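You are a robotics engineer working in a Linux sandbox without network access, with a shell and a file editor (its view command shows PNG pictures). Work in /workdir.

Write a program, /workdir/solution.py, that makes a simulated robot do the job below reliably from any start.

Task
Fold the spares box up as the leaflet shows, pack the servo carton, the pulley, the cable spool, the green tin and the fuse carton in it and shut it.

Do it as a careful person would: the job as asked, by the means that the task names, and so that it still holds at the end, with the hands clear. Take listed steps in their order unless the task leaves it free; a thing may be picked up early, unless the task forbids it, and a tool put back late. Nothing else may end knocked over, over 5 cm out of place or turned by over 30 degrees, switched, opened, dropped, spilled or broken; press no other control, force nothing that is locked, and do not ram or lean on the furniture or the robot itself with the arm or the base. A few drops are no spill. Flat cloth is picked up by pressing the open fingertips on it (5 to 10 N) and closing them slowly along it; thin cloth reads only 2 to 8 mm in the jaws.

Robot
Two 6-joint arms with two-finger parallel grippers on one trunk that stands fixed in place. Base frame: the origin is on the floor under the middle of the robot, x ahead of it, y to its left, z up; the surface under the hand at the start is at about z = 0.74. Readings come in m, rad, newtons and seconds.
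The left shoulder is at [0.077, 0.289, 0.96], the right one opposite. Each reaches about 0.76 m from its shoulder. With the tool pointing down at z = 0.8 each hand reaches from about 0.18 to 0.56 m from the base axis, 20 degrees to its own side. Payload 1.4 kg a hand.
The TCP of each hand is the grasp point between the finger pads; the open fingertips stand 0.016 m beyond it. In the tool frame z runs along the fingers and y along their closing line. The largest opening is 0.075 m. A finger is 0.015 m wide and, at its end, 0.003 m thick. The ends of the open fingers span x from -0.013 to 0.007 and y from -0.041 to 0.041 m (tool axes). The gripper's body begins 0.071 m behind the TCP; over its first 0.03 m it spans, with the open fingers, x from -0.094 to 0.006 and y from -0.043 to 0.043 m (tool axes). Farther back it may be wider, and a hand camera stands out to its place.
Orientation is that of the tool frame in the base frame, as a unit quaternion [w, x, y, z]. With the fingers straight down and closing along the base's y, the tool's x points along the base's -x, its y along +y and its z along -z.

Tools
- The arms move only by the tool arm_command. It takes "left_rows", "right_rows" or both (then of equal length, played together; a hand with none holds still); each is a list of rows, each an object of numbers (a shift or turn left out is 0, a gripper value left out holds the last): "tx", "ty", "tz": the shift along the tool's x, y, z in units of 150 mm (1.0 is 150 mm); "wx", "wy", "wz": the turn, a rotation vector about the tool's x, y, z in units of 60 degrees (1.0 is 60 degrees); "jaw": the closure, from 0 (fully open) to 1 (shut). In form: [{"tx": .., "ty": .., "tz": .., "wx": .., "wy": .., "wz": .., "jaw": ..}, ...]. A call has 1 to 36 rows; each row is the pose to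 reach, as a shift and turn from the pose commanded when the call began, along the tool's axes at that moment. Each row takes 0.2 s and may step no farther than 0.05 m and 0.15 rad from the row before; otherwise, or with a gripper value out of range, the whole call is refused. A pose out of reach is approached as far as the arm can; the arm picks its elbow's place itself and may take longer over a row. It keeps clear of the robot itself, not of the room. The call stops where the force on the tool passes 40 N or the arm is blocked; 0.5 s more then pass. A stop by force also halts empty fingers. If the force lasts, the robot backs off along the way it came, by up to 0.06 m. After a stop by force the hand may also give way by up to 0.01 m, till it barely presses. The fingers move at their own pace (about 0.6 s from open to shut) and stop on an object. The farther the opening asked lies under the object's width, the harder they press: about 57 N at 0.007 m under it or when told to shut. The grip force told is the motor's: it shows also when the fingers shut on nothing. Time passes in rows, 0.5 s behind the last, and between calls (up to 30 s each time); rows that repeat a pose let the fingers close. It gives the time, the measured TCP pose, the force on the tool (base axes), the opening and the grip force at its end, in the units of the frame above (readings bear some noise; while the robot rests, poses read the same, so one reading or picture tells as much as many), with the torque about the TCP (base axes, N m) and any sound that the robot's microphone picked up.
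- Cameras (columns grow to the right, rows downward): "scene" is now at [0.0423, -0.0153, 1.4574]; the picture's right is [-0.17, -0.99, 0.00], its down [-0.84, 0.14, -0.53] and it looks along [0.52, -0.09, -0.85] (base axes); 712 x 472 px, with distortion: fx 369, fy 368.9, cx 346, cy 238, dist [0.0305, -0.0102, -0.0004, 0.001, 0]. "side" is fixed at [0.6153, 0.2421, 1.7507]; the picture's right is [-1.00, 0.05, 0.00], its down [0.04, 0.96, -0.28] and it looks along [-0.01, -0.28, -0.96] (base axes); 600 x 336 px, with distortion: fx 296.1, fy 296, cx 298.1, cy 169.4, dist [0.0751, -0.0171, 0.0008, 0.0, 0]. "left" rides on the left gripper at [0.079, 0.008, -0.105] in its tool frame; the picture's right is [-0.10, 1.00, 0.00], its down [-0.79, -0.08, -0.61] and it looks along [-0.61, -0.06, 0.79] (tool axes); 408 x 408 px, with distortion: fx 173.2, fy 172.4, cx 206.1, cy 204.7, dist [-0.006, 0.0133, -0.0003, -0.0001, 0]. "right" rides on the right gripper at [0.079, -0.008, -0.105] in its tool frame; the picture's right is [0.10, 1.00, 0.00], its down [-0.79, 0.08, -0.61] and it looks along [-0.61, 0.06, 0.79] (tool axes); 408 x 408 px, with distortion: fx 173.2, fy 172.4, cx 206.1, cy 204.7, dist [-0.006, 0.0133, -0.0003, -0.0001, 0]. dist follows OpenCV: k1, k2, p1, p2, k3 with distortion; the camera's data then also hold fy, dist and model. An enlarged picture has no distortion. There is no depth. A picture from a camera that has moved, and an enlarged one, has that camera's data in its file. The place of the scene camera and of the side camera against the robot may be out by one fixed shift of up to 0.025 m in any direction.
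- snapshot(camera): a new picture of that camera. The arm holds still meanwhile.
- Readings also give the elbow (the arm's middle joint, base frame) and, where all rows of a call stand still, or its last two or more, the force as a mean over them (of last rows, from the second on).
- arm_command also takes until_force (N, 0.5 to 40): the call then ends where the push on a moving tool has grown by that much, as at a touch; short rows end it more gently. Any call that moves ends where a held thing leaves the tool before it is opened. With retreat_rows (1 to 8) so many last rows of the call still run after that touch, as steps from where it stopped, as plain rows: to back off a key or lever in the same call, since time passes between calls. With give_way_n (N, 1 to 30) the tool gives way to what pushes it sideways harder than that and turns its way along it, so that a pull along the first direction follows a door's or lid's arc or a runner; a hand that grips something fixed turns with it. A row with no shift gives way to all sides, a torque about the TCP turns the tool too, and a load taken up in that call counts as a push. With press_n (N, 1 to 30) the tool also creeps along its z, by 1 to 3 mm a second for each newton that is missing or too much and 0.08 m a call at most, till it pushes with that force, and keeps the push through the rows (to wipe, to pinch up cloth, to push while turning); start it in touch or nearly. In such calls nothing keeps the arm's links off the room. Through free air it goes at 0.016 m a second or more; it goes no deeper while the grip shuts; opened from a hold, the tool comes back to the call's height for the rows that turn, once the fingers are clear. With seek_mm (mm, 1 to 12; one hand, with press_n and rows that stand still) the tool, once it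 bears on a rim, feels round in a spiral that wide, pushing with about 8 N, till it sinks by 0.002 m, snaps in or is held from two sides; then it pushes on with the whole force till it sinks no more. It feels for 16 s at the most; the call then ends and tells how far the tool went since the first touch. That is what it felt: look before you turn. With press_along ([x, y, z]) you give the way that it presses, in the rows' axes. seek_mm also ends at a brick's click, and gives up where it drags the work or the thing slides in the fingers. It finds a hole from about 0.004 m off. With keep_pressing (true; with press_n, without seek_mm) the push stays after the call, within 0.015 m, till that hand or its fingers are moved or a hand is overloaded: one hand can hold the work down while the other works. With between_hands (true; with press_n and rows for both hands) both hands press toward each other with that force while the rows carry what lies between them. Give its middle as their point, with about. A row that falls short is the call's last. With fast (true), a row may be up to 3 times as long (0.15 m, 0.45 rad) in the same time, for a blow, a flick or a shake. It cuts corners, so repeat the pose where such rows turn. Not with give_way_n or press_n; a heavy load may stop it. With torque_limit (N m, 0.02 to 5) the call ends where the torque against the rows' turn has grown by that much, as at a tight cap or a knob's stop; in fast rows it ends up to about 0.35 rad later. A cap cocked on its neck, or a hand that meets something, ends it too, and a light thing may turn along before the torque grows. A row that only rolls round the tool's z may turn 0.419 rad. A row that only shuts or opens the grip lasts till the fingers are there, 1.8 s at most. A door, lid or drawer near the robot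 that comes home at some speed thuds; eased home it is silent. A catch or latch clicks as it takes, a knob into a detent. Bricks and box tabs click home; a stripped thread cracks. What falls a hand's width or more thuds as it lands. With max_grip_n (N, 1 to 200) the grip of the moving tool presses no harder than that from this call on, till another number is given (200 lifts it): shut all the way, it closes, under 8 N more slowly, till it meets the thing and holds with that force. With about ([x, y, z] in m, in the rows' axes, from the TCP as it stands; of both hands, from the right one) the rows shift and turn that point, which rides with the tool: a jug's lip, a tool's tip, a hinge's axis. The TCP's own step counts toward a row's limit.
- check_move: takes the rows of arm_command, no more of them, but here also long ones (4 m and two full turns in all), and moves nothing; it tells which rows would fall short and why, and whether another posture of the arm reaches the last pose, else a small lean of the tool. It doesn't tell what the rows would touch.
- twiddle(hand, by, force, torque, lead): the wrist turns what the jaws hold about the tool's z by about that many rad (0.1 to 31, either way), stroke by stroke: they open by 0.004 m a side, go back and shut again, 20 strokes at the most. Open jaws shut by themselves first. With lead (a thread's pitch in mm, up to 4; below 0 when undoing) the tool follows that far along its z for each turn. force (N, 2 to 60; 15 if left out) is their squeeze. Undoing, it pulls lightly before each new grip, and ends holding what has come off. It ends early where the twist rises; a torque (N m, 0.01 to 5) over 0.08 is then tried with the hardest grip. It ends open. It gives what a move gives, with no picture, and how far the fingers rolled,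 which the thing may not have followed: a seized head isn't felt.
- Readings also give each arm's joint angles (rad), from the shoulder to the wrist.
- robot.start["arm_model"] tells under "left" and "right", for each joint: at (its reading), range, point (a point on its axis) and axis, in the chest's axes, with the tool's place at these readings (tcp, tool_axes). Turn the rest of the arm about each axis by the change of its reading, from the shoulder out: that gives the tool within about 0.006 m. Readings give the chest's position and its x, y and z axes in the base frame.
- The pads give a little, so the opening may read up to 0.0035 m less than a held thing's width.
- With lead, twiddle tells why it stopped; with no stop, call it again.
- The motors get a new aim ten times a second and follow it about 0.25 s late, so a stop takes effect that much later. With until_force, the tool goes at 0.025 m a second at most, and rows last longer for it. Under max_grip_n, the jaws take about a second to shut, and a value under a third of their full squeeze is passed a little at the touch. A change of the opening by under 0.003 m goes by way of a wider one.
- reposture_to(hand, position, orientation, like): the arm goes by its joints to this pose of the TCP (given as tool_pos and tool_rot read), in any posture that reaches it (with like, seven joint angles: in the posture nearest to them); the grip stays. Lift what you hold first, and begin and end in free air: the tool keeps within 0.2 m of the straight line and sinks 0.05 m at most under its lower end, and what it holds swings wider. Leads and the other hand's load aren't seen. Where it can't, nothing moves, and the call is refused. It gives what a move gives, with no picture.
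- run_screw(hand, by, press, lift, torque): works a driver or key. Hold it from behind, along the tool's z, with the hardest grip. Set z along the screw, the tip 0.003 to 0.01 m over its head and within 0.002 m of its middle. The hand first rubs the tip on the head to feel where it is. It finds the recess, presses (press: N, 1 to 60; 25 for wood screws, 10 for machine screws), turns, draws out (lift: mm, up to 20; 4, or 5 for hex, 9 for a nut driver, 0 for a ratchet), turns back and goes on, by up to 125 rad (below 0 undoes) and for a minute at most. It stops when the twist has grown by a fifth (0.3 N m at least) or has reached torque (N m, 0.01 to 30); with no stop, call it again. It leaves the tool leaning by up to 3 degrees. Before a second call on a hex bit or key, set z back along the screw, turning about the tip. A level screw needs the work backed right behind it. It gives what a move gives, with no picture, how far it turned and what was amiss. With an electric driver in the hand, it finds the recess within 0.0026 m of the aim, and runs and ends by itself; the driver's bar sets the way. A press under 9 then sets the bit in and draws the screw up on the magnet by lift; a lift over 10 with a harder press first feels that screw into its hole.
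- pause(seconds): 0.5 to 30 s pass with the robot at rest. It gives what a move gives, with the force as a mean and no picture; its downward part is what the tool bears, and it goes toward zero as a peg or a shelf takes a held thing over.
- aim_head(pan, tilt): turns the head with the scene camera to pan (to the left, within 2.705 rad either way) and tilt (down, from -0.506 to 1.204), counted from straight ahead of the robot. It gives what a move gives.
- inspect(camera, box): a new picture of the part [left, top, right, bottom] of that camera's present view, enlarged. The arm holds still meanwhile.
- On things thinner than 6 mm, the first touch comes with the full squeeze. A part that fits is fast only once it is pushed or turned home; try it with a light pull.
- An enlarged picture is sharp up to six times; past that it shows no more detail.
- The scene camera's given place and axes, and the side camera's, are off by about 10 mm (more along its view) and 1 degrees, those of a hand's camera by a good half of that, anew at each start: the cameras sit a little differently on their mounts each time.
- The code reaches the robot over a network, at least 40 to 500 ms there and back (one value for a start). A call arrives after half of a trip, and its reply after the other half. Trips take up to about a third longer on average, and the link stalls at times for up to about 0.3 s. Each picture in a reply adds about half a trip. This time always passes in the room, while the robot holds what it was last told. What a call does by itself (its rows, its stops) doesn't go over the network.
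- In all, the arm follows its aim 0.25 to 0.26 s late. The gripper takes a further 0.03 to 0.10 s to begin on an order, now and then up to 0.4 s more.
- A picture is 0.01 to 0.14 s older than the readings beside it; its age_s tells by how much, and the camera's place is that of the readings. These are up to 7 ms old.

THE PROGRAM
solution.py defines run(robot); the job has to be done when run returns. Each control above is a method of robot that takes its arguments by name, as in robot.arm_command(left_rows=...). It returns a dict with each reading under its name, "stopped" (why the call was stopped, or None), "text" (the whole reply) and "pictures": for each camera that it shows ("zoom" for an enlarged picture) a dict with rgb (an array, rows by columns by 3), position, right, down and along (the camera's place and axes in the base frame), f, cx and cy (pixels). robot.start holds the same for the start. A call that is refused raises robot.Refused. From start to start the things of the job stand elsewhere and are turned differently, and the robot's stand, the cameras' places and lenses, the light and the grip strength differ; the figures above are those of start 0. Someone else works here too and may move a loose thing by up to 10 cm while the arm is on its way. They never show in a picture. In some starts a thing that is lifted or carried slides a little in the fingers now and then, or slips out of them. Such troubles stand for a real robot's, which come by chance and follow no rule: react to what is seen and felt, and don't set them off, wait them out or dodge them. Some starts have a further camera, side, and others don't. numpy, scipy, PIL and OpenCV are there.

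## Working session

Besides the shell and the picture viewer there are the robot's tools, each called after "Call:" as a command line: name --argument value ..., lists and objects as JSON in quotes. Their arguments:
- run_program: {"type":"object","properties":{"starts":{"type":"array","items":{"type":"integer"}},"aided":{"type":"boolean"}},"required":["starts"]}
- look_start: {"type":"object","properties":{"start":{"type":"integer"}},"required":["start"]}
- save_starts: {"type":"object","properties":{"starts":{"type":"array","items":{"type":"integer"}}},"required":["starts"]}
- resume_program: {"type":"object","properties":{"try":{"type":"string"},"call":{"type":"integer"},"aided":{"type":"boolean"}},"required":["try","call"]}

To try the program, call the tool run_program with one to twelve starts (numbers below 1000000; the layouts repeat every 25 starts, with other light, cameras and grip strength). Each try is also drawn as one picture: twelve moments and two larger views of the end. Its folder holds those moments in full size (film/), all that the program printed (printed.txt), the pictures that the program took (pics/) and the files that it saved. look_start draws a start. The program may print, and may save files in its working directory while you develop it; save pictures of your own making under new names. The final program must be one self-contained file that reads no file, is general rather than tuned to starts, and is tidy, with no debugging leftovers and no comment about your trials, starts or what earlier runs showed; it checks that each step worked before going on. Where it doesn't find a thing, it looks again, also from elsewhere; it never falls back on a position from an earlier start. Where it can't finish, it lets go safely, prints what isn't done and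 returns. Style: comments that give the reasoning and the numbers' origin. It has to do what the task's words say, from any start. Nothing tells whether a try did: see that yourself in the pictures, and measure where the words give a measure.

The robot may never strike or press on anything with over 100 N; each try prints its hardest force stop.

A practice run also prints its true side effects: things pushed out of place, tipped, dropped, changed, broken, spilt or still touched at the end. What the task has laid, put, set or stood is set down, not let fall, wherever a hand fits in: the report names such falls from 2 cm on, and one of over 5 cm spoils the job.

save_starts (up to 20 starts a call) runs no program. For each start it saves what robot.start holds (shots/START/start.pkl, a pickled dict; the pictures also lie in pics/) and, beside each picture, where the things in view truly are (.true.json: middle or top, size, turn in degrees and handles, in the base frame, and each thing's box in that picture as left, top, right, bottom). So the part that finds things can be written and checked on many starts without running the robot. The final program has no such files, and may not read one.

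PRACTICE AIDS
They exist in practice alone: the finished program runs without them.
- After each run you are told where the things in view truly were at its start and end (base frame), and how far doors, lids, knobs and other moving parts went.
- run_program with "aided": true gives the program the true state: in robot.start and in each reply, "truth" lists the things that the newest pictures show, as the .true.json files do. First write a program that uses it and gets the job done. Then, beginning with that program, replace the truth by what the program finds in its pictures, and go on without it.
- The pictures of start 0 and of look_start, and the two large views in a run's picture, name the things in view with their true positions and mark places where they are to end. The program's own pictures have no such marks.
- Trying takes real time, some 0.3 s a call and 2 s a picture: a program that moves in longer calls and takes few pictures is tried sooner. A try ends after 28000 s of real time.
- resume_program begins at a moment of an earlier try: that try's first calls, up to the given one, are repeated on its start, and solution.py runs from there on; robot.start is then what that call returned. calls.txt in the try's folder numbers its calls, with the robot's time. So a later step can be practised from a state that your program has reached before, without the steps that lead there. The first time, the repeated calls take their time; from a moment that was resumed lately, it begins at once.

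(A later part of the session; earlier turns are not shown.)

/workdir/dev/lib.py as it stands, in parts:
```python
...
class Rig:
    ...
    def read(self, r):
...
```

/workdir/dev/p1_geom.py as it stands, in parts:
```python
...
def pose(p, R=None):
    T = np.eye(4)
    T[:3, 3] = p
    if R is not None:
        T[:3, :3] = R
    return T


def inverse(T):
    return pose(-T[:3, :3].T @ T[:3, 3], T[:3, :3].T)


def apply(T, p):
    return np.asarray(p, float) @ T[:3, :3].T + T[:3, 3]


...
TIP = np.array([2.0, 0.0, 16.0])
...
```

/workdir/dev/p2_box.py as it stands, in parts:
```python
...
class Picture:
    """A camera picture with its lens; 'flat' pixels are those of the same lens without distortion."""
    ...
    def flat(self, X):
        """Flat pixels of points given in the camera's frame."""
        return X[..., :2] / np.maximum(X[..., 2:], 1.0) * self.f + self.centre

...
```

```bash
cd /workdir; cat dev/p2_box.py; cat dev/lib.py; cat dev/dbg.py; cat dev/exp2.py; cat dev/mk.sh
```

```text
# ---------------------------------------------------------------- the box
# Box frame: origin on the table under the middle of the floor panel, x to the right, y towards the
# lid. Outlines and creases were measured on the flat blank; the card is 3 mm thick.

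CARD = 3.0
HALF_W, HALF_D = 111.5, 76.5


def both_halves(half):
    return half + [(-x, y) for x, y in reversed(half)]


def panel_table():
    """name -> (parent, a point on the crease, direction away from the parent, outline)"""
    table = {
        'floor': (None, None, None, both_halves([(HALF_W, -HALF_D), (HALF_W, HALF_D)])),
        'front': ('floor', (0, -HALF_D), (0, -1), both_halves([(112.7, -121.6), (112.7, -80), (HALF_W, -HALF_D)])),
        'top': ('front', (0, -121.6), (0, -1), both_halves([(108.5, -128.4), (108.5, -121.6)])),
        'inner': ('top', (0, -128.4), (0, -1),
                  both_halves([(44, -172), (45.5, -175), (76.5, -175), (78, -172), (105.8, -172), (108.5, -128.4)])),
        'back': ('floor', (0, HALF_D), (0, 1), both_halves([(HALF_W, HALF_D), (HALF_W, 121.7)])),
        'lid': ('back', (0, 121.7), (0, 1), both_halves([(107.7, 121.7), (107.7, 265)])),
        'flap': ('lid', (0, 265), (0, 1), both_halves([(101.5, 265), (90, 300.2)])),
    }
    right = {
        'side': ('floor', (HALF_W, 0), (1, 0), [(HALF_W, -73.3), (156.5, -73.3), (156.5, 73.3), (HALF_W, 73.3)]),
        'front ear': ('side', (0, -73.3), (0, -1),
                      [(114.5, -132.1), (144.3, -132.1), (154.6, -112.6), (154.6, -73.3), (114.5, -73.3)]),
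        'back ear': ('side', (0, 73.3), (0, 1), [(114.7, 73.3), (154.5, 73.3), (154.5, 105.7), (144.3, 126), (114.7, 126)]),
        'wing': ('lid', (107.3, 0), (1, 0), [(107.3, 127.8), (114, 129.4), (122, 134.9), (130, 144), (137, 155),
                                             (143.5, 168.3), (143.5, 243.3), (107.3, 257.3)]),
    }
    for word, s in (('right ', 1), ('left ', -1)):
        for name, (parent, point, away, outline) in right.items():
            table[word + name] = (word + parent if parent == 'side' else parent, (s * point[0], point[1]),
                                  (s * away[0], away[1]), [(s * x, y) for x, y in outline[::s]])
    return table


PANELS = panel_table()
SLOTS = [[(43.7, -72.2), (43.7, -67.9), (79.8, -67.9), (79.8, -72.2)],
         [(-79.8, -72.2), (-79.8, -67.9), (-43.7, -67.9), (-43.7, -72.2)]]


def mid_plane(points):
    points = np.asarray(points, float)
    return np.c_[points, np.full(len(points), CARD / 2)]


def panel_poses(angles):
    """Where each panel lies in the box frame when the creases stand at these angles (0 is flat)."""
    poses = {}
    for name, (parent, point, away, _) in PANELS.items():
        if parent is None:
            poses[name] = np.eye(4)
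        else:
            poses[name] = poses[parent] @ about([*point, CARD / 2], rot([away[1], -away[0], 0], angles.get(name, 0.0)))
    return poses


def carried_by(name):
    """The panel and all that hang on it."""
    return [name] + [n for child, p in PANELS.items() if p[0] == name for n in carried_by(child)]


def edge_samples():
    """Points 1 mm apart on every panel's rim, with the rim's direction and the panel's number."""
    points, along, owner = [], [], []
    for k, (name, panel) in enumerate(PANELS.items()):
        for outline in [panel[3]] + (SLOTS if name == 'floor' else []):
            corners = mid_plane(outline)
            for a, b in zip(corners, np.roll(corners, -1, axis=0)):
                n = max(1, round(np.linalg.norm(b - a)))
                points.append(a + ((np.arange(n) + 0.5) / n)[:, None] * (b - a))
                along.append(np.tile(unit(b - a), (n, 1)))
                owner += [k] * n
    return np.concatenate(points), np.concatenate(along), np.array(owner)


RIM, RIM_ALONG, RIM_OWNER = edge_samples()


# ---------------------------------------------------------------- pictures

class Picture:
    """A camera picture with its lens; 'flat' pixels are those of the same lens without distortion."""

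    def __init__(self, data):
        self.rgb = data['rgb']
        self.size = self.rgb.shape[1::-1]
        self.f = np.array([data['f'], data.get('fy', data['f'])], float)
        self.centre = np.array([data['cx'], data['cy']], float)
        self.K = np.array([[self.f[0], 0, self.centre[0]], [0, self.f[1], self.centre[1]], [0, 0, 1]])
        self.dist = np.array(data.get('dist', np.zeros(5)), float)
        u, _, v = np.linalg.svd(np.column_stack([data['right'], data['down'], data['along']]))
        self.told = pose(np.array(data['position']) * 1000, u @ v)
        self.found_rim = None

    def flat(self, X):
        """Flat pixels of points given in the camera's frame."""
        return X[..., :2] / np.maximum(X[..., 2:], 1.0) * self.f + self.centre

    def pixels(self, X):
        """True pixels of points given in the camera's frame."""
        p = X[..., :2] / np.maximum(X[..., 2:], 1.0)
        x, y = p[..., 0], p[..., 1]
        r2 = np.minimum(x * x + y * y, 3.0)
        k1, k2, p1, p2 = self.dist[:4]
        g = 1 + k1 * r2 + k2 * r2 * r2
        p = np.stack([x * g + 2 * p1 * x * y + p2 * (r2 + 2 * x * x), y * g + p1 * (r2 + 2 * y * y) + 2 * p2 * x * y], -1)
        return p * self.f + self.centre

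    def flatten(self, uv):
        return cv2.undistortPoints(np.array(uv, float).reshape(-1, 1, 2), self.K, self.dist, P=self.K)[:, 0]

    def warmth(self):
        """+1 on card and -1 on the blue table, whatever the light; None if either isn't in view."""
        f = cv2.GaussianBlur(self.rgb.astype('f4'), (0, 0), 0.7)
        c = (f[..., 0] - f[..., 2]) / (f[..., 0] + f[..., 2] + 15)
        warm, cold = c[c > 0.16], c[c < -0.05]
        if len(warm) < 200 or len(cold) < 30:
            return None
        hi, lo = np.median(warm), np.median(cold)
        return (c - (hi + lo) / 2) / ((hi - lo) / 2)

    def rim(self):
        """Flat pixels where card meets table, with normals that point to the table."""
        if self.found_rim is None:
            self.found_rim = np.zeros((0, 2)), np.zeros((0, 2))
            c = self.warmth()
            if c is not None:
                found = []
                for dy, dx in ((0, 1), (1, 0)):
                    a, b = c[:c.shape[0] - dy, :c.shape[1] - dx], c[dy:, dx:]
                    v, u = np.nonzero(a * b < 0)
                    s = a[v, u] / (a[v, u] - b[v, u])
                    found.append(np.c_[u + s * dx, v + s * dy])
                p = np.concatenate(found)
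                n = -np.c_[sample(cv2.Sobel(c, cv2.CV_32F, 1, 0), p), sample(cv2.Sobel(c, cv2.CV_32F, 0, 1), p)]
                n /= np.linalg.norm(n, axis=1, keepdims=True) + 1e-9
                # The robot's greys lie between the two colours, so its outlines drop out here.
                ok = (sample(c, p - 2.5 * n) > 0.55) & (sample(c, p + 2.5 * n) < -0.55)
                if ok.any():
                    self.found_rim = self.flatten(p[ok]), n[ok]
        return self.found_rim


def sample(image, uv):
    return map_coordinates(image, [uv[..., 1], uv[..., 0]], order=1, mode='nearest')


def clip_near(X, near=15.0):
    """The part of a polygon that lies in front of the camera."""
    out = []
    for a, b in zip(X, np.roll(X, -1, axis=0)):
        if a[2] >= near:
            out.append(a)
        if (a[2] >= near) != (b[2] >= near):
            out.append(a + (b - a) * (near - a[2]) / (b[2] - a[2]))
    return np.array(out)


def silhouette(picture, view, poses):
    """The box's shadow in flat pixels, at twice the size; view takes the box frame to the camera's."""
    mask = np.zeros((2 * picture.size[1], 2 * picture.size[0]), np.uint8)
    for name, panel in PANELS.items():
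        for outline, value in [(panel[3], 1)] + ([(s, 0) for s in SLOTS] if name == 'floor' else []):
            X = clip_near(apply(view @ poses[name], mid_plane(outline)))
            if len(X) > 2:
                cv2.fillPoly(mask, [np.round(picture.flat(X) * 16).astype(np.int32)], value, shift=3)
    return mask


class Fit:
    """The result of fit_box: camera (in the box frame), angles, their covariance and the support."""

    def __init__(self, camera, angles, free, cov, count, share):
        self.camera, self.angles, self.cov, self.count, self.share = camera, angles, cov, count, share
        self.doubt = {name: math.degrees(math.sqrt(cov[6 + i, 6 + i])) for i, name in enumerate(free)}


def fit_box(picture, camera, cov, angles=None, doubt=None, widest=8.0):
    """Lays the box model over the line where card meets table in a picture.

    camera is the guessed camera pose in the box frame and cov its covariance; angles are the
    guessed creases, of which those in doubt (name -> degrees) are fitted too. The search narrows
    from 'widest' pixels to half a pixel, with Cauchy weights against stray edges.
    """
    angles, doubt = dict(angles or {}), doubt or {}
    free, names = list(doubt), list(PANELS)
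    n = 6 + len(free)
    prior = np.zeros((n, n))
    prior[:6, :6] = np.linalg.inv(cov)
    prior[6:, 6:] = np.diag([math.radians(doubt[k]) ** -2 for k in free])
    seen, seen_normal = picture.rim()
    guess, start = camera, [angles.get(k, 0.0) for k in free]
    information, count, share = prior, 0, 0.0
    scales = [s for s in (20, 14, 10, 7, 5, 3.5, 2.5, 1.7, 1.2, 0.8, 0.6, 0.5) if s <= widest]
    for scale in scales if len(seen) >= 20 else []:
        view, poses = inverse(camera), panel_poses(angles)
        frames = np.array([view @ poses[k] for k in names])[RIM_OWNER]
        X = np.einsum('nij,nj->ni', frames[:, :3, :3], RIM) + frames[:, :3, 3]
        along, face = np.einsum('nij,nj->ni', frames[:, :3, :3], RIM_ALONG), frames[:, :3, 2]
        uv = picture.flat(X)
        normal = (picture.flat(X + along) - uv)[:, ::-1] * [1, -1]
        normal /= np.linalg.norm(normal, axis=1, keepdims=True) + 1e-9
        mask = silhouette(picture, view, poses)
        ahead, behind = (sample(mask, 2 * (uv + k * normal)) > 0 for k in (1.1, -1.1))
        normal[ahead] *= -1
        keep = np.nonzero((ahead != behind) & (X[:, 2] > 20) & (uv > -2).all(1) & (uv < np.add(picture.size, 2)).all(1))[0]
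        if len(keep) < 20:
            break
        # A cut edge that faces the camera shows dark, and the colour changes in its middle;
        # elsewhere the rim is that of the card's near face.
        hidden_cut = (np.cross(along, face) * X).sum(1) > 0
        X = X - (hidden_cut * np.sign((face * X).sum(1)) * CARD / 2)[:, None] * face
        uv = picture.flat(X)
        turn_cost = 4.0 + 3.0 * scale
        distance, i = cKDTree(np.c_[uv[keep], normal[keep] * turn_cost]).query(np.c_[seen, seen_normal * turn_cost])
        ok = distance < 4 * scale + 3
        i = keep[i[ok]]
        error = ((uv[i] - seen[ok]) * normal[i]).sum(1)
        pull = normal[i] * picture.f / X[i, 2:]
        pull = np.c_[pull, -(pull * X[i, :2]).sum(1) / X[i, 2]]
        J = np.zeros((len(i), n))
        J[:, :3], J[:, 3:6] = -pull, np.cross(pull, X[i])
        for j, name in enumerate(free):
            parent, point, away, _ = PANELS[name]
            T = view @ poses[parent]
            swing = np.cross(T[:3, :3] @ [away[1], -away[0], 0], X[i] - apply(T, [*point, CARD / 2]))
            J[:, 6 + j] = (swing * pull).sum(1) * np.isin(RIM_OWNER[i], [names.index(k) for k in carried_by(name)])
        off = np.r_[gap(guess, camera), np.radians([angles.get(k, 0.0) - a for k, a in zip(free, start)])]
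        step = np.zeros(n)
        for _ in range(4):
            # Neighbouring pixels err alike, so about four of them count as one.
            weight = 1 / (scale ** 2 + (error + J @ step) ** 2) / 4
            information = J.T @ (weight[:, None] * J) + prior
            step = -np.linalg.solve(information, J.T @ (weight * error) + prior @ off)
        camera = camera @ nudge(step)
        for j, name in enumerate(free):
            angles[name] = angles.get(name, 0.0) + math.degrees(step[6 + j])
        count = int((np.abs(error + J @ step) < 1.0).sum())
        share = count / len(seen)
    return Fit(camera, angles, free, np.linalg.inv(information), count, share)


def spread(mm, deg):
    return np.diag([mm ** 2] * 3 + [math.radians(deg) ** 2] * 3)

import math
import numpy as np
import cv2
from scipy.spatial.transform import Rotation, Slerp

UP = np.array([0.0, 0.0, 1.0])
TABLE_Z = 0.740
TIP = 0.016

def unit(v):
    v = np.asarray(v, float)
    return v / np.linalg.norm(v)

def rot(axis, deg):
    return Rotation.from_rotvec(unit(axis) * math.radians(deg)).as_matrix()

def pose(p, R):
    T = np.eye(4)
    T[:3, :3], T[:3, 3] = R, p
    return T

def apply(T, p):
    return np.asarray(p, float) @ T[:3, :3].T + T[:3, 3]

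def turn_between(A, B):
    return float(np.linalg.norm(Rotation.from_matrix(A[:3, :3].T @ B[:3, :3]).as_rotvec()))

def blend(A, B, s):
    w = Rotation.from_matrix(A[:3, :3].T @ B[:3, :3]).as_rotvec()
    return pose(A[:3, 3] + s * (B[:3, 3] - A[:3, 3]), A[:3, :3] @ Rotation.from_rotvec(s * w).as_matrix())

def axes(z, x):
    z = unit(z)
    x = unit(np.asarray(x, float) - np.dot(x, z) * z)
    return np.column_stack([x, np.cross(z, x), z])

SIDE = {'left': 1.0, 'right': -1.0}
UPPER, FORE, FORE_SKEW = 0.264, math.hypot(0.245, 0.06), math.atan2(0.06, 0.245)
LOW = np.array([-2.583, -1.536, 0.035, -1.536, 0.035, -2.059])
HIGH = np.array([3.019, 2.059, 3.054, 1.536, 3.107, 2.059])

def joints_for(side, T):
    s = SIDE[side]
    x, z = T[:3, 0], T[:3, 2]
    c = T[:3, 3] - 0.1662 * z - 0.044 * x - np.array([0.06, 0.3 * s, 0.96])
    az = math.atan2(c[1], c[0])
    e_r, e_s = np.array([math.cos(az), math.sin(az), 0]), np.array([-math.sin(az), math.cos(az), 0])
    yaw = math.asin(np.clip(z @ e_s, -1, 1))
    pitch = math.atan2(-z[2], z @ e_r)
    r = math.hypot(c[0], c[1]) - 0.02 - 0.074 * math.cos(pitch)
    h = c[2] + 0.074 * math.sin(pitch)
    d = math.hypot(r, h)
    k = (d * d - UPPER ** 2 - FORE ** 2) / (2 * UPPER * FORE)
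    if abs(k) > 1:
        return None
    bend = math.acos(k)
    q2 = math.atan2(r, h) - math.atan2(FORE * math.sin(bend), UPPER + FORE * math.cos(bend))
    q3 = bend + FORE_SKEW
    q4 = pitch - (q2 + q3 - math.pi / 2)
    x0 = -math.sin(pitch) * e_r - math.cos(pitch) * UP
    roll = math.atan2(np.cross(x0, x) @ z, x0 @ x)
    return np.array([-s * az, q2, q3, q4, math.pi / 2 + s * yaw, -s * roll])

def margin(side, T):
    q = joints_for(side, T)
    if q is None:
        return -1.0
    return float(min((q - LOW).min(), (HIGH - q).min(), q[2] - FORE_SKEW - 0.15))

class Rig:
    def __init__(self, robot):
        self.robot = robot
        self.read(robot.start)
        self.cmd = {h: self.at[h].copy() for h in SIDE}
        self.jaw = {h: 0.0 for h in SIDE}

    def read(self, r):
        self.last = r
        if 'left_tool_pos' in r:
            self.at, self.force, self.width = {}, {}, {}
            for h in SIDE:
                w, x, y, z = r[h + '_tool_rot']
                self.at[h] = pose(r[h + '_tool_pos'], Rotation.from_quat([x, y, z, w]).as_matrix())
                self.force[h] = np.array(r[h + '_ft_force'])
                self.width[h] = r[h + '_grip_width']
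        return r

    def play(self, paths, jaw=None, step=0.02, turn=0.12, hold=0, **options):
        """paths: hand -> list of poses (equal length)."""
        rows = {h: [] for h in paths}
        prev = {h: self.cmd[h] for h in paths}
        for i in range(len(next(iter(paths.values())))):
            n = max(1, *(math.ceil(max(np.linalg.norm(p[i][:3, 3] - prev[h][:3, 3]) / step,
                                       turn_between(p[i], prev[h]) / turn) - 1e-6) for h, p in paths.items()))
            for h, p in paths.items():
                rows[h] += [blend(prev[h], p[i], (k + 1) / n) for k in range(n)]
                prev[h] = p[i]
        for h in paths:
            rows[h] += [rows[h][-1]] * hold
        self.jaw.update(jaw or {})
        for i in range(0, len(next(iter(rows.values()))), 36):
            args = {}
            for h in paths:
                inv, out = np.linalg.inv(self.cmd[h]), []
                for T in rows[h][i:i + 36]:
                    D = inv @ T
                    v = np.r_[D[:3, 3] / 0.15, Rotation.from_matrix(D[:3, :3]).as_rotvec() / (math.pi / 3), self.jaw[h]]
                    out.append(dict(zip(('tx', 'ty', 'tz', 'wx', 'wy', 'wz', 'jaw'), map(float, v))))
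                args[h + '_rows'] = out
            r = self.read(self.robot.arm_command(**args, **options))
            if r['stopped']:
                for h in paths:
                    if "on the row's line" in r['stopped']:
                        line = [self.cmd[h]] + rows[h][i:i + 36]
                        fine = [blend(a, b, s) for a, b in zip(line, line[1:]) for s in np.linspace(0, 1, 21)]
                        self.cmd[h] = min(fine, key=lambda T: np.linalg.norm(T[:3, 3] - self.at[h][:3, 3]))
                    else:
                        self.cmd[h] = self.at[h].copy()
                return r['stopped']
            for h in paths:
                self.cmd[h] = rows[h][i:i + 36][-1]
        return None

    def jump(self, h, T):
        x, y, z, w = Rotation.from_matrix(T[:3, :3]).as_quat()
        r = self.read(self.robot.reposture_to(hand=h, position=[float(v) for v in T[:3, 3]], orientation=[float(w), float(x), float(y), float(z)]))
        self.cmd[h] = self.at[h].copy() if r['stopped'] else T.copy()
        return r['stopped']
np.set_printoptions(precision=1,suppress=True,linewidth=200)
def truth_of(r): return {t['name'].replace('spares box ',''):t for t in r.get('truth',[])}
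def true_box(r):
    T=truth_of(r);b=T['spares box']
    return pose([b['centre'][0],b['centre'][1],TABLE_Z],rot(UP,b['yaw']))
def angles(r):
    T=truth_of(r)
    s=' '.join(f"{''.join(w[0] for w in n.split())}={t['now']:.0f}" for n,t in T.items() if 'now' in t)
    if 'spares box' in T:
        b=T['spares box'];s+=f" box {b['centre']} y{b['yaw']:.0f} t{b['tilt']}"
    return s
def tip_in(B,T): return apply(np.linalg.inv(B),apply(T,[0,0,TIP]))*1000
def log(*a):
    with open('log.txt','a') as f: print(*a,file=f)
def say(tag,g,B,*hs):
    log(f"{tag} t={g.last.get('time_s')}",*[f"{h[0]} at{tip_in(B,g.at[h])} cmd{tip_in(B,g.cmd[h])} F{B[:3,:3].T@g.force[h]} w{g.width[h]*1000:.0f}" for h in hs],angles(g.last),g.last['stopped'] or '', *[l for l in g.last['text'].split('\n') if 'reach' in l or 'sound' in l or 'click' in l or 'heard' in l])
def P(B,tip,z,x):
    R=B[:3,:3]@axes(z,x)
    return pose(apply(B,np.array(tip,float)/1000)-TIP*R[:,2],R)
def zoom(g,cam,p,size):
    c=g.robot.snapshot(camera=cam)['pictures'][cam] if cam not in CAMS else CAMS[cam]
    if cam in('side','scene'): CAMS[cam]=c
    d=np.array(p)-c['position'];z=d@c['along'];u=d@c['right']/z*c['f']+c['cx'];v=d@c['down']/z*c['f']+c['cy'];k=size/2/z*c['f']
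    H,W=c['rgb'].shape[:2];a=k*W/H
    return g.robot.inspect(camera=cam,box=[int(max(0,u-a)),int(max(0,v-k)),int(min(W,u+a)),int(min(H,v+k))])
CAMS={}
import pickle
def run(robot):
    g=Rig(robot);B=true_box(robot.start);rng=np.random.default_rng(1);data=[]
    park={'left':pose([.25,.28,.98],axes([0,0,-1],[-1,0,0])),'right':pose([.25,-.42,.98],axes([0,0,-1],[-1,0,0]))}
    for h in SIDE: g.jump(h,park[h])
    robot.aim_head(pan=math.atan2(B[1,3],B[0,3]),tilt=1.1)
    data.append(('scene',g.last,robot.snapshot(camera='scene')))
    for h in SIDE:
        n=0;prev=None
        while n<26:
            tip=apply(B,[rng.uniform(-.1,.1),rng.uniform(-.1,.16),rng.uniform(.085,.16)])
            z=rot([*rng.normal(size=2),0],rng.uniform(0,42))@-UP
            T=pose(tip-TIP*z,axes(z,[*rng.normal(size=2),0]))
            if margin(h,T)<.12 or T[0,3]<.26: continue
            cam=apply(T,[.079,0,-.105]);al=T[:3,:3]@[-.61,0,.79]
            if al[2]>-.6 or cam[0]<.24: continue
            q=joints_for(h,T)
            if prev is not None and np.abs(q-prev).max()>1.2: continue
            try: st=g.jump(h,T)
            except robot.Refused as e: log('refused',e);continue
            prev=q
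            if st: log(st)
            if n==13: g.play({h:[T]},jaw={h:1},hold=3)
            r=g.read(robot.pause(seconds=.5))
            data.append((h,r,robot.snapshot(camera=h)));n+=1
            if n in (3,16): data.append((h+'zoom',r,robot.inspect(camera=h,box=[140,140,280,280])))
        g.jump(h,park[h])
    pickle.dump((B,robot.start,data),open('data.pkl','wb'))
#!/bin/sh
cd /workdir/dev; cat "$@" > ../solution.py; python3 -m py_compile ../solution.py
```

```bash
cd /workdir; cat dev/cal4.py dev/cal5.py dev/t1.py dev/mont.py dev/summ.py; ls start0/pics; python3 dev/summ.py | cut -c1-220
```

```text
exec(open('/workdir/dev/cal2.py').read().split('import sys')[0])
import sys
res={}
for run in sys.argv[1:]:
    B,out=pickle.load(open(f'/workdir/runs/{run}/fit.pkl','rb'))
    for h in SIDE:
        D=[o for o in out if o[0]==h and o[6]>400 and o[7]<.16]
        Q=[joints_for(h,o[2]) for o in D];G=[grav(h,q) for q in Q]
        M=np.linalg.inv(D[0][2])@D[0][3]
        x=np.zeros(36)
        for mode in ('off','off+f','off+f+flex','off+f+flex+lash','off+f+flex+lash+gain'):
            pr=np.r_[[.05]*6,[.01]*3,[.015]*3,.0005,.0005,.004,[.02 if 'flex' in mode else 1e-6]*6,[.01 if 'lash' in mode else 1e-6]*6,[.02 if 'gain' in mode else 1e-6]*6,[.02 if '+f' in mode else 1e-6]*3]
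            def model(x,k):
                dq=x[:6]+x[15:21]*G[k]+x[21:27]*np.tanh(G[k]/.05)+x[27:33]*(Q[k]-[0,.6,1.5,.9,1.57,0])
                return pose([x[12],x[13],0],rot(UP,np.degrees(x[14])))@np.linalg.inv(B)@chain(h,Q[k]+dq)[0]@M@delta(x[6:12])
            def f(x):
                o=[]
                for k,d in enumerate(D):
                    uv,i,e,r,z,mpp=[a[::4] for a in d[8]];r=r*[1+x[33],1+x[33],1]+[x[34],x[35],0]
                    o.append(((onplane(model(x,k),r,z)[0]-MP[i])*MN[i]).sum(1)/mpp)
                return o
            for it in range(12):
                e=np.concatenate(f(x));J=np.array([(np.concatenate(f(x+1e-6*np.eye(36)[j]))-e)/1e-6 for j in range(36)]).T
                sc=max(.3,2*np.median(np.abs(e)));w=1/(1+(e/sc)**2)/sc**2/10
                x=x-np.linalg.solve(J.T@(w[:,None]*J)+np.diag(1/pr**2),J.T@(w*e)+x/pr**2)
                if it>3 and mode!='off': break
            print(run,h,mode,'med px %.3f p90 %.2f'%(np.median(np.abs(e)),np.percentile(np.abs(e),90)),'off',np.degrees(x[:6]),'cam',x[6:9]*1000,np.degrees(x[9:12]),'f',x[33:]*100)
            if 'flex' in mode:print('    flex',np.degrees(x[15:21]),'lash',np.degrees(x[21:27]),'gain',x[27:33]*100)
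            res[run,h,mode]=(x.copy(),M)
pickle.dump(res,open('/workdir/dev/cal4.pkl','wb'))
print(np.array(G).std(0),np.array(G).mean(0))
exec(open('/workdir/dev/cal2.py').read().split('import sys')[0])
import sys
groups=dict(off=[.05]*6,cam=[.01]*3+[.015]*3,box=[.0005,.0005,.004],flex=[.02]*6,lash=[.01]*6,dirl=[.01]*6,gain=[.02]*6,base=[.003,.003,.003,.01,.01],link=[.003]*4,sin=[.01]*12,f=[.01]*3)
sl={};k=0
for n,v in groups.items(): sl[n]=slice(k,k+len(v));k+=len(v)
N=k
for run in sys.argv[1:]:
    B,out=pickle.load(open(f'/workdir/runs/{run}/fit.pkl','rb'))
    for h in SIDE:
        A=[o for o in out if o[0]==h];QA=[joints_for(h,o[2]) for o in A]
        idx=[k for k,o in enumerate(A) if o[6]>400 and o[7]<.16 and k>0 and k!=13]
        D=[A[k] for k in idx];Q=[QA[k] for k in idx];S=[np.sign(QA[k]-QA[k-1]) for k in idx];G=[grav(h,q) for q in Q]
        M=np.linalg.inv(D[0][2])@D[0][3]
        def model(x,k):
            g=lambda n:x[sl[n]];u=Q[k]-[0,.6,1.5,.9,1.57,0]
            dq=g('off')+g('flex')*G[k]+g('lash')*np.tanh(G[k]/.05)+g('dirl')*S[k]+g('gain')*u+g('sin')[:6]*np.sin(2*u)+g('sin')[6:]*(np.cos(2*u)-1)
            T,p,a=chain(h,Q[k]+dq);l=g('link');T[:3,3]+=l[0]*unit(p[2]-p[1])+l[1]*unit(p[3]-p[2])+l[2]*unit(p[4]-p[3])+l[3]*a[1]
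            b=g('box');S0=pose(p[0],np.eye(3))
            return pose([b[0],b[1],0],rot(UP,np.degrees(b[2])))@np.linalg.inv(B)@S0@delta(np.r_[g('base'),0])@np.linalg.inv(S0)@T@M@delta(g('cam'))
        def f(x):
            o=[];ff=x[sl['f']]
            for k,d in enumerate(D):
                uv,i,e,r,z,mpp=[a[::6] for a in d[8]];r=r*[1+ff[0],1+ff[0],1]+[ff[1],ff[2],0]
                o.append(((onplane(model(x,k),r,z)[0]-MP[i])*MN[i]).sum(1)/mpp)
            return np.concatenate(o)
        def jac(x):
            e=f(x);return e,np.array([(f(x+1e-6*np.eye(N)[j])-e)/1e-6 for j in range(N)]).T
        def solve(e0,J,x0,use):
            pr=np.concatenate([np.array(v)*(1 if n in use else 1e-5) for n,v in groups.items()]);x=x0.copy()
            for it in range(15):
                e=e0+J@(x-x0);sc=max(.3,2*np.median(np.abs(e)));w=1/(1+(e/sc)**2)/sc**2/10
                x=x-np.linalg.solve(J.T@(w[:,None]*J)+np.diag(1/pr**2),J.T@(w*e)+x/pr**2)
            return x,e0+J@(x-x0)
        x=np.zeros(N);base=['off','cam','box']
        for it in range(3): e0,J=jac(x);x0=x;x,e=solve(e0,J,x0,base)
        print(run,h,len(D))
        for ex in ([],['flex'],['flex','dirl'],['flex','base'],['flex','link'],['flex','sin'],['flex','gain'],['flex','dirl','base'],['flex','dirl','sin'],list(groups)):
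            x,e=solve(e0,J,x0,base+ex);print('   ',ex[:3],'%.2f %.2f'%(np.median(np.abs(e)),np.percentile(np.abs(e),90)),*([f"{n}{x[sl[n]]*(1000 if n in('link','cam') else 57.3)}" for n in ('cam','flex','dirl')] if 'dirl' in ex and len(ex)!=3 else []))
exec(open('p1_geom.py').read());exec(open('p2_box.py').read())
import pickle,time
np.set_printoptions(precision=2,suppress=True,linewidth=200)
for run in ('008_start17','008_start7'):
    B,st,data=pickle.load(open(f'/workdir/runs/{run}/data.pkl','rb'));B=B.copy();B[:3,3]*=1000;o=[]
    for h,r,s in data:
        if h not in SIDE: continue
        p=Picture(s['pictures'][h]);t=time.time()
        f=fit_box(p,inverse(B)@p.told,spread(15,4),widest=20);o.append(f'{f.count}/{f.share:.2f}')
    print(o,time.time()-t)
    q=np.delete(r['right_joint angles'],2);T=chain('right',q)[0];print(apply(T,-TIP),r['right_tool_pos'],joints_for('right',T)-q)
    q=np.delete(st['left_joint angles'],2);T=chain('left',q)[0];print(apply(T,-TIP),st['left_tool_pos'],joints_for('left',T)-q, inverse(T)@Picture(st['pictures']['left']).told)
import sys,glob
from PIL import Image,ImageDraw
# usage: mont.py rundir [cols] [width] [first] [last] [pattern]
d=sys.argv[1]
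if d=='last': d=sorted(glob.glob('/workdir/runs/*'))[-1]
elif d.isdigit(): d=glob.glob(f'/workdir/runs/{int(d):03d}_*')[0]
a=sys.argv[2:]+[None]*5
cols=int(a[0] or 3);w=int(a[1] or 520);lo=int(a[2] or 1);hi=int(a[3] or 9999);pat=a[4] or ''
num=lambda f:int(f.split('/')[-1].split('_')[0])
fs=sorted([f for f in glob.glob(d+'/pics/*.png') if lo<=num(f)<=hi and pat in f.split('/')[-1]],key=num)
ims=[Image.open(f).convert('RGB') for f in fs]
h=max(int(i.size[1]*w/i.size[0]) for i in ims); h=min(h,w if all(i.size[0]==i.size[1] for i in ims) else int(w*2/3))
M=Image.new('RGB',(cols*w,-(-len(ims)//cols)*h))
for k,(f,i) in enumerate(zip(fs,ims)):
    s=min(w/i.size[0],h/i.size[1]);i=i.resize((int(i.size[0]*s),int(i.size[1]*s)),Image.LANCZOS)
    ImageDraw.Draw(i).text((3,3),f.split('/')[-1],fill=(255,255,0))
    M.paste(i,((k%cols)*w,(k//cols)*h))
M.save('/workdir/dev/a.png');print(d,len(ims),M.size)
import json,glob,pickle,numpy as np
for s in range(25):
    T={}
    for f in glob.glob(f'shots/{s}/pics/*.true.json'):
        for t in json.load(open(f))['things']: T[t['name']]=t
    d=pickle.load(open(f'shots/{s}/start.pkl','rb'))
    b=T['spares box']
    print(s,list(d['pictures'].keys()),'box',b['centre'],b['size'],b['yaw'], 'inside',T['spares box inside']['size'], 'head',d['head pan, tilt'])
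    for n in T:
        if not n.startswith('spares box'):
            t=T[n]; print('     ',n,t.get('centre'),t.get('size'),t.get('yaw'))
000_left.json
000_left.png
000_right.json
000_right.png
000_scene.json
000_scene.png
000_side.json
000_side.png
0 ['scene', 'right', 'left', 'side'] box [0.393, -0.165, 0.741] [0.223, 0.153, 0.003] -156.0 inside [0.196, 0.116] head [-0.171, 1.018]
      servo carton [0.75, -0.021, 0.757] [0.056, 0.042, 0.026] 177.0
      pulley [0.65, -0.01, 0.756] [0.048, 0.048, 0.024] 177.0
      cable spool [0.758, 0.079, 0.756] [0.042, 0.042, 0.024] 177.0
      green tin [0.658, 0.11, 0.756] [0.039, 0.039, 0.025] 177.0
      fuse carton [0.754, 0.172, 0.755] [0.046, 0.032, 0.022] 177.0
1 ['scene', 'right', 'left', 'side'] box [0.28, -0.199, 0.741] [0.223, 0.153, 0.003] -141.0 inside [0.196, 0.116] head [-0.243, 1.129]
      servo carton [0.673, 0.009, 0.757] [0.056, 0.042, 0.026] -145.0
      pulley [0.588, -0.044, 0.756] [0.048, 0.048, 0.024] -145.0
      cable spool [0.617, 0.092, 0.756] [0.042, 0.042, 0.024] -145.0
      green tin [0.519, 0.054, 0.756] [0.039, 0.039, 0.025] -145.0
      fuse carton [0.555, 0.162, 0.755] [0.046, 0.032, 0.022] -145.0
2 ['scene', 'right', 'left', 'side'] box [0.268, -0.213, 0.741] [0.223, 0.153, 0.003] -135.0 inside [0.196, 0.116] head [-0.374, 1.079]
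      servo carton [0.491, 0.028, 0.757] [0.056, 0.042, 0.026] 37.0
      pulley [0.574, 0.085, 0.756] [0.048, 0.048, 0.024] 37.0
      cable spool [0.55, -0.053, 0.756] [0.042, 0.042, 0.024] 37.0
      green tin [0.646, -0.011, 0.756] [0.039, 0.039, 0.025] 37.0
      fuse carton [0.614, -0.121, 0.755] [0.046, 0.032, 0.022] 37.0
3 ['scene', 'right', 'left', 'side'] box [0.294, -0.179, 0.741] [0.223, 0.153, 0.003] -133.0 inside [0.196, 0.116] head [-0.209, 1.054]
      servo carton [0.72, 0.009, 0.757] [0.056, 0.042, 0.026] -129.0
      pulley [0.653, -0.065, 0.756] [0.048, 0.048, 0.024] -129.0
      cable spool [0.644, 0.074, 0.756] [0.042, 0.042, 0.024] -129.0
      green tin [0.56, 0.011, 0.756] [0.039, 0.039, 0.025] -129.0
      fuse carton [0.566, 0.125, 0.755] [0.046, 0.032, 0.022] -129.0
4 ['scene', 'right', 'left', 'side'] box [0.392, -0.246, 0.741] [0.223, 0.153, 0.003] -158.0 inside [0.196, 0.116] head [-0.469, 1.096]
      servo carton [0.558, 0.085, 0.757] [0.056, 0.042, 0.026] 26.0
      pulley [0.65, 0.125, 0.756] [0.048, 0.048, 0.024] 26.0
      cable spool [0.601, -0.005, 0.756] [0.042, 0.042, 0.024] 26.0
      green tin [0.703, 0.017, 0.756] [0.039, 0.039, 0.025] 26.0
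      fuse carton [0.651, -0.084, 0.755] [0.046, 0.032, 0.022] 26.0
5 ['scene', 'right', 'left', 'side'] box [0.416, -0.196, 0.741] [0.223, 0.153, 0.003] -57.0 inside [0.196, 0.116] head [-0.113, 1.044]
      servo carton [0.474, 0.145, 0.757] [0.056, 0.042, 0.026] 107.0
      pulley [0.449, 0.242, 0.756] [0.048, 0.048, 0.024] 107.0
      cable spool [0.57, 0.173, 0.756] [0.042, 0.042, 0.024] 107.0
      green tin [0.564, 0.278, 0.756] [0.039, 0.039, 0.025] 107.0
      fuse carton [0.656, 0.21, 0.755] [0.046, 0.032, 0.022] 107.0
      spares tray [0.55, 0.219, 0.746] [0.22, 0.3, 0.012] 107.0
6 ['scene', 'right', 'left', 'side'] box [0.256, -0.249, 0.741] [0.223, 0.153, 0.003] -142.0 inside [0.196, 0.116] head [-0.147, 1.054]
      servo carton [0.597, -0.156, 0.757] [0.056, 0.042, 0.026] 130.0
      pulley [0.537, -0.076, 0.756] [0.048, 0.048, 0.024] 130.0
      cable spool [0.676, -0.093, 0.756] [0.042, 0.042, 0.024] 130.0
      green tin [0.63, 0.001, 0.756] [0.039, 0.039, 0.025] 130.0
      fuse carton [0.741, -0.026, 0.755] [0.046, 0.032, 0.022] 130.0
7 ['scene', 'right', 'left', 'side'] box [0.327, -0.118, 0.741] [0.223, 0.153, 0.003] -152.0 inside [0.196, 0.116] head [-0.133, 1.054]
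      servo carton [0.69, 0.172, 0.757] [0.056, 0.042, 0.026] -39.0
      pulley [0.764, 0.105, 0.756] [0.048, 0.048, 0.024] -39.0
      cable spool [0.625, 0.096, 0.756] [0.042, 0.042, 0.024] -39.0
      green tin [0.688, 0.012, 0.756] [0.039, 0.039, 0.025] -39.0
      fuse carton [0.574, 0.018, 0.755] [0.046, 0.032, 0.022] -39.0
8 ['scene', 'right', 'left', 'side'] box [0.357, -0.248, 0.741] [0.223, 0.153, 0.003] -160.0 inside [0.196, 0.116] head [-0.194, 1.047]
      servo carton [0.697, 0.088, 0.757] [0.056, 0.042, 0.026] -88.0
      pulley [0.695, -0.012, 0.756] [0.048, 0.048, 0.024] -88.0
      cable spool [0.597, 0.087, 0.756] [0.042, 0.042, 0.024] -88.0
      green tin [0.575, -0.015, 0.756] [0.039, 0.039, 0.025] -88.0
      fuse carton [0.504, 0.075, 0.755] [0.046, 0.032, 0.022] -88.0
9 ['scene', 'right', 'left', 'side'] box [0.461, -0.186, 0.741] [0.223, 0.153, 0.003] -117.0 inside [0.196, 0.116] head [0.016, 1.07]
      servo carton [0.34, 0.213, 0.757] [0.056, 0.042, 0.026] 73.0
      pulley [0.374, 0.306, 0.756] [0.048, 0.048, 0.024] 73.0
      cable spool [0.434, 0.181, 0.756] [0.042, 0.042, 0.024] 73.0
      green tin [0.489, 0.27, 0.756] [0.039, 0.039, 0.025] 73.0
      fuse carton [0.526, 0.162, 0.755] [0.046, 0.032, 0.022] 73.0
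      spares tray [0.445, 0.23, 0.746] [0.22, 0.3, 0.012] 73.0
10 ['scene', 'right', 'left', 'side'] box [0.41, -0.093, 0.741] [0.223, 0.153, 0.003] -123.0 inside [0.196, 0.116] head [0.11, 1.009]
      servo carton [0.743, 0.225, 0.757] [0.056, 0.042, 0.026] -72.0
      pulley [0.769, 0.128, 0.756] [0.048, 0.048, 0.024] -72.0
      cable spool [0.647, 0.197, 0.756] [0.042, 0.042, 0.024] -72.0
      green tin [0.654, 0.092, 0.756] [0.039, 0.039, 0.025] -72.0
      fuse carton [0.562, 0.159, 0.755] [0.046, 0.032, 0.022] -72.0
11 ['scene', 'right', 'left', 'side'] box [0.272, -0.186, 0.741] [0.223, 0.153, 0.003] -134.0 inside [0.196, 0.116] head [-0.274, 1.068]
      servo carton [0.736, -0.02, 0.757] [0.056, 0.042, 0.026] -127.0
      pulley [0.672, -0.097, 0.756] [0.048, 0.048, 0.024] -127.0
      cable spool [0.657, 0.042, 0.756] [0.042, 0.042, 0.024] -127.0
      green tin [0.576, -0.025, 0.756] [0.039, 0.039, 0.025] -127.0
      fuse carton [0.576, 0.089, 0.755] [0.046, 0.032, 0.022] -127.0
12 ['scene', 'right', 'left', 'side'] box [0.428, -0.21, 0.741] [0.223, 0.153, 0.003] -105.0 inside [0.196, 0.116] head [-0.283, 1.162]
      servo carton [0.54, 0.164, 0.757] [0.056, 0.042, 0.026] -146.0
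      pulley [0.455, 0.113, 0.756] [0.048, 0.048, 0.024] -146.0
      cable spool [0.486, 0.248, 0.756] [0.042, 0.042, 0.024] -146.0
      green tin [0.387, 0.212, 0.756] [0.039, 0.039, 0.025] -146.0
      fuse carton [0.426, 0.32, 0.755] [0.046, 0.032, 0.022] -146.0
      spares tray [0.447, 0.216, 0.746] [0.22, 0.3, 0.012] -146.0
13 ['scene', 'right', 'left', 'side'] box [0.272, -0.216, 0.741] [0.223, 0.153, 0.003] -134.0 inside [0.196, 0.116] head [-0.112, 1.11]
      servo carton [0.666, 0.081, 0.757] [0.056, 0.042, 0.026] -114.0
      pulley [0.62, -0.009, 0.756] [0.048, 0.048, 0.024] -114.0
      cable spool [0.575, 0.123, 0.756] [0.042, 0.042, 0.024] -114.0
      green tin [0.511, 0.04, 0.756] [0.039, 0.039, 0.025] -114.0
      fuse carton [0.486, 0.152, 0.755] [0.046, 0.032, 0.022] -114.0
14 ['scene', 'right', 'left', 'side'] box [0.351, -0.124, 0.741] [0.223, 0.153, 0.003] -125.0 inside [0.196, 0.116] head [0.024, 1.096]
      servo carton [0.572, 0.196, 0.757] [0.056, 0.042, 0.026] -137.0
      pulley [0.495, 0.132, 0.756] [0.048, 0.048, 0.024] -137.0
      cable spool [0.506, 0.271, 0.756] [0.042, 0.042, 0.024] -137.0
      green tin [0.414, 0.22, 0.756] [0.039, 0.039, 0.025] -137.0
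      fuse carton [0.436, 0.332, 0.755] [0.046, 0.032, 0.022] -137.0
      spares tray [0.473, 0.233, 0.746] [0.22, 0.3, 0.012] -137.0
15 ['scene', 'right', 'left', 'side'] box [0.348, -0.17, 0.741] [0.223, 0.153, 0.003] -119.0 inside [0.196, 0.116] head [0.073, 1.114]
      servo carton [0.376, 0.248, 0.757] [0.056, 0.042, 0.026] 36.0
      pulley [0.46, 0.303, 0.756] [0.048, 0.048, 0.024] 36.0
      cable spool [0.433, 0.166, 0.756] [0.042, 0.042, 0.024] 36.0
      green tin [0.53, 0.206, 0.756] [0.039, 0.039, 0.025] 36.0
      fuse carton [0.496, 0.097, 0.755] [0.046, 0.032, 0.022] 36.0
16 ['scene', 'right', 'left', 'side'] box [0.343, 0.111, 0.741] [0.223, 0.153, 0.003] -84.0 inside [0.196, 0.116] head [0.51, 1.045]
      servo carton [0.406, 0.399, 0.757] [0.056, 0.042, 0.026] 139.0
      pulley [0.334, 0.469, 0.756] [0.048, 0.048, 0.024] 139.0
      cable spool [0.473, 0.474, 0.756] [0.042, 0.042, 0.024] 139.0
      green tin [0.412, 0.559, 0.756] [0.039, 0.039, 0.025] 139.0
      fuse carton [0.526, 0.551, 0.755] [0.046, 0.032, 0.022] 139.0
      spares tray [0.432, 0.503, 0.746] [0.22, 0.3, 0.012] 139.0
17 ['scene', 'right', 'left', 'side'] box [0.297, 0.107, 0.741] [0.223, 0.153, 0.003] -83.0 inside [0.196, 0.116] head [0.529, 1.075]
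      servo carton [0.537, 0.485, 0.757] [0.056, 0.042, 0.026] -99.0
      pulley [0.516, 0.387, 0.756] [0.048, 0.048, 0.024] -99.0
      cable spool [0.438, 0.502, 0.756] [0.042, 0.042, 0.024] -99.0
      green tin [0.398, 0.406, 0.756] [0.039, 0.039, 0.025] -99.0
      fuse carton [0.345, 0.507, 0.755] [0.046, 0.032, 0.022] -99.0
18 ['scene', 'right', 'left', 'side'] box [0.395, -0.195, 0.741] [0.223, 0.153, 0.003] -89.0 inside [0.196, 0.116] head [-0.108, 1.068]
      servo carton [0.52, 0.086, 0.757] [0.056, 0.042, 0.026] 168.0
      pulley [0.423, 0.112, 0.756] [0.048, 0.048, 0.024] 168.0
      cable spool [0.543, 0.183, 0.756] [0.042, 0.042, 0.024] 168.0
      green tin [0.448, 0.229, 0.756] [0.039, 0.039, 0.025] 168.0
      fuse carton [0.553, 0.276, 0.755] [0.046, 0.032, 0.022] 168.0
      spares tray [0.493, 0.189, 0.746] [0.22, 0.3, 0.012] 168.0
19 ['scene', 'right', 'left', 'side'] box [0.32, -0.228, 0.741] [0.223, 0.153, 0.003] -123.0 inside [0.196, 0.116] head [-0.265, 1.065]
      servo carton [0.458, -0.008, 0.757] [0.056, 0.042, 0.026] 67.0
      pulley [0.501, 0.082, 0.756] [0.048, 0.048, 0.024] 67.0
      cable spool [0.549, -0.049, 0.756] [0.042, 0.042, 0.024] 67.0
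      green tin [0.612, 0.035, 0.756] [0.039, 0.039, 0.025] 67.0
      fuse carton [0.638, -0.076, 0.755] [0.046, 0.032, 0.022] 67.0
20 ['scene', 'right', 'left', 'side'] box [0.328, -0.139, 0.741] [0.223, 0.153, 0.003] -125.0 inside [0.196, 0.116] head [-0.009, 1.063]
      servo carton [0.602, -0.025, 0.757] [0.056, 0.042, 0.026] 127.0
      pulley [0.546, 0.058, 0.756] [0.048, 0.048, 0.024] 127.0
      cable spool [0.683, 0.033, 0.756] [0.042, 0.042, 0.024] 127.0
      green tin [0.643, 0.13, 0.756] [0.039, 0.039, 0.025] 127.0
      fuse carton [0.752, 0.096, 0.755] [0.046, 0.032, 0.022] 127.0
21 ['scene', 'right', 'left', 'side'] box [0.27, -0.206, 0.741] [0.223, 0.153, 0.003] -168.0 inside [0.196, 0.116] head [-0.248, 1.108]
      servo carton [0.623, 0.125, 0.757] [0.056, 0.042, 0.026] -41.0
      pulley [0.695, 0.056, 0.756] [0.048, 0.048, 0.024] -41.0
      cable spool [0.555, 0.051, 0.756] [0.042, 0.042, 0.024] -41.0
      green tin [0.616, -0.035, 0.756] [0.039, 0.039, 0.025] -41.0
      fuse carton [0.502, -0.026, 0.755] [0.046, 0.032, 0.022] -41.0
22 ['scene', 'right', 'left', 'side'] box [0.397, -0.171, 0.741] [0.223, 0.153, 0.003] -51.0 inside [0.196, 0.116] head [0.021, 1.086]
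      servo carton [0.365, 0.161, 0.757] [0.056, 0.042, 0.026] 109.0
      pulley [0.338, 0.257, 0.756] [0.048, 0.048, 0.024] 109.0
      cable spool [0.46, 0.191, 0.756] [0.042, 0.042, 0.024] 109.0
      green tin [0.451, 0.296, 0.756] [0.039, 0.039, 0.025] 109.0
      fuse carton [0.545, 0.231, 0.755] [0.046, 0.032, 0.022] 109.0
      spares tray [0.44, 0.237, 0.746] [0.22, 0.3, 0.012] 109.0
23 ['scene', 'right', 'left', 'side'] box [0.245, -0.237, 0.741] [0.223, 0.153, 0.003] -137.0 inside [0.196, 0.116] head [-0.138, 1.122]
      servo carton [0.552, -0.017, 0.757] [0.056, 0.042, 0.026] 151.0
      pulley [0.467, 0.036, 0.756] [0.048, 0.048, 0.024] 151.0
      cable spool [0.602, 0.069, 0.756] [0.042, 0.042, 0.024] 151.0
      green tin [0.526, 0.141, 0.756] [0.039, 0.039, 0.025] 151.0
      fuse carton [0.639, 0.155, 0.755] [0.046, 0.032, 0.022] 151.0
24 ['scene', 'right', 'left', 'side'] box [0.363, -0.142, 0.741] [0.223, 0.153, 0.003] -175.0 inside [0.196, 0.116] head [-0.037, 1.079]
      servo carton [0.674, 0.04, 0.757] [0.056, 0.042, 0.026] -154.0
      pulley [0.582, 0.001, 0.756] [0.048, 0.048, 0.024] -154.0
      cable spool [0.632, 0.131, 0.756] [0.042, 0.042, 0.024] -154.0
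      green tin [0.53, 0.109, 0.756] [0.039, 0.039, 0.025] -154.0
      fuse carton [0.582, 0.21, 0.755] [0.046, 0.032, 0.022] -154.0
```

View /workdir/start0/pics/000_scene.png

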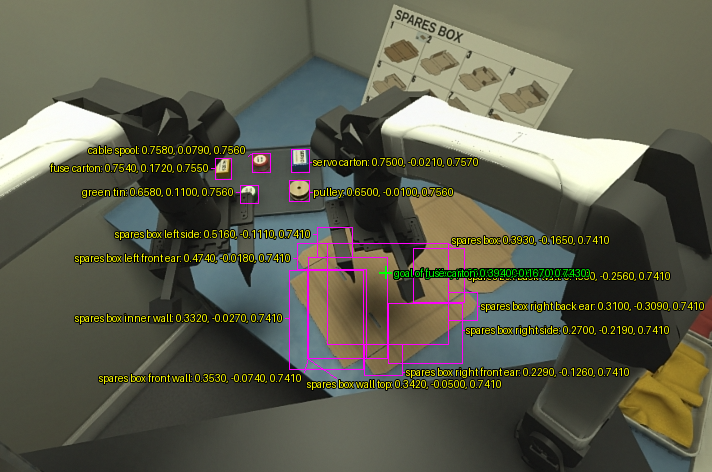

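```bash
cd /workdir; cat > dev/t2.py <<'EOF'
exec(open('p1_geom.py').read());exec(open('p2_box.py').read())
import pickle
ims=[]
for run in ('008_start17','008_start7'):
    B,st,data=pickle.load(open(f'/workdir/runs/{run}/data.pkl','rb'))
    for h,r,s in data:
        if 'zoom' in h:
            d=s['pictures']['zoom'];print(h,d['rgb'].shape,d['f'],d['cx'],d['cy'],list(d),r[h[:-4]+'_grip_width'])
            p=Picture(d);hand=h[:-4]
            w,x,y,z=r[hand+'_tool_rot']
            from scipy.spatial.transform import Rotation
            T=pose(np.array(r[hand+'_tool_pos'])*1000,Rotation.from_quat([x,y,z,w]).as_matrix())@pose(TIP)
            im=d['rgb'].copy();W=r[hand+'_grip_width']*1000
            for sg in (1,-1):
                uv=p.flat(apply(inverse(p.told)@T,[4.5,sg*(W/2+1),0]));cv2.circle(im,tuple(int(v) for v in uv),5,(255,0,0),-1)
            ims.append(cv2.resize(im,(400,400)))
cv2.imwrite('a.png',np.vstack([np.hstack(ims[:4]),np.hstack(ims[4:])])[...,::-1])
print([k for k in r]);print(r['text'])
EOF
cd dev; python3 t2.py
```

```text
leftzoom (408, 408, 3) 502.2 192.6 188.4 ['position', 'right', 'down', 'along', 'f', 'cx', 'cy', 'age_s', 'rgb'] 0.0751
leftzoom (408, 408, 3) 502.2 192.6 188.4 ['position', 'right', 'down', 'along', 'f', 'cx', 'cy', 'age_s', 'rgb'] 0.0001
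rightzoom (408, 408, 3) 502.2 192.6 188.4 ['position', 'right', 'down', 'along', 'f', 'cx', 'cy', 'age_s', 'rgb'] 0.0747
rightzoom (408, 408, 3) 502.2 192.6 188.4 ['position', 'right', 'down', 'along', 'f', 'cx', 'cy', 'age_s', 'rgb'] 0.0
leftzoom (408, 408, 3) 502.2 192.6 188.4 ['position', 'right', 'down', 'along', 'f', 'cx', 'cy', 'age_s', 'rgb'] 0.075
leftzoom (408, 408, 3) 502.2 192.6 188.4 ['position', 'right', 'down', 'along', 'f', 'cx', 'cy', 'age_s', 'rgb'] 0.0
rightzoom (408, 408, 3) 502.2 192.6 188.4 ['position', 'right', 'down', 'along', 'f', 'cx', 'cy', 'age_s', 'rgb'] 0.0751
rightzoom (408, 408, 3) 502.2 192.6 188.4 ['position', 'right', 'down', 'along', 'f', 'cx', 'cy', 'age_s', 'rgb'] 0.0002
['stopped', 'text', 'time_s', 'left_tool_pos', 'left_tool_rot', 'left_ft_force', 'left_mean force', 'left_wrist_torque', 'left_grip_width', 'left_grip_force', 'left_joint angles', 'left_elbow', 'right_tool_pos', 'right_tool_rot', 'right_ft_force', 'right_mean force', 'right_wrist_torque', 'right_grip_width', 'right_grip_force', 'right_joint angles', 'right_elbow', 'chest position', 'chest axes', 'head pan, tilt', 'truth', 'pictures']
time_s: 127.3
left_tool_pos: [0.2513, 0.2803, 0.9795]
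left_tool_rot: [0.002, 0.001, 1.0, 0.001]
left_ft_force: [0.0, -0.7, 0.6]
left_mean force: [0.25, -0.17, -0.17]
left_wrist_torque: [0.03, 0.03, -0.01]
left_grip_width: 0.0
left_grip_force: 35.2
left_joint angles: [0.086, -0.14, 0.0, 1.957, 1.323, 1.574, 0.086]
left_elbow: [0.0432, 0.2999, 1.2226]
right_tool_pos: [0.4232, -0.1264, 0.8462]
right_tool_rot: [0.063, 0.122, 0.989, -0.062]
right_ft_force: [0.3, -0.3, -0.4]
right_mean force: [0.7, 0.3, 0.0]
right_wrist_torque: [0.03, 0.06, -0.01]
right_grip_width: 0.0002
right_grip_force: 36.4
right_joint angles: [0.449, 0.681, 0.0, 1.433, 0.99, 1.744, 0.691]
right_elbow: [0.2294, -0.215, 1.1655]
chest position: [-0.0001, 0.0001, 0.96]
chest axes: [[1.0, 0.0, 0.0], [0.0, 1.0, 0.0], [0.0, 0.0, 1.0]]
head pan, tilt: [-0.346, 1.098]
```

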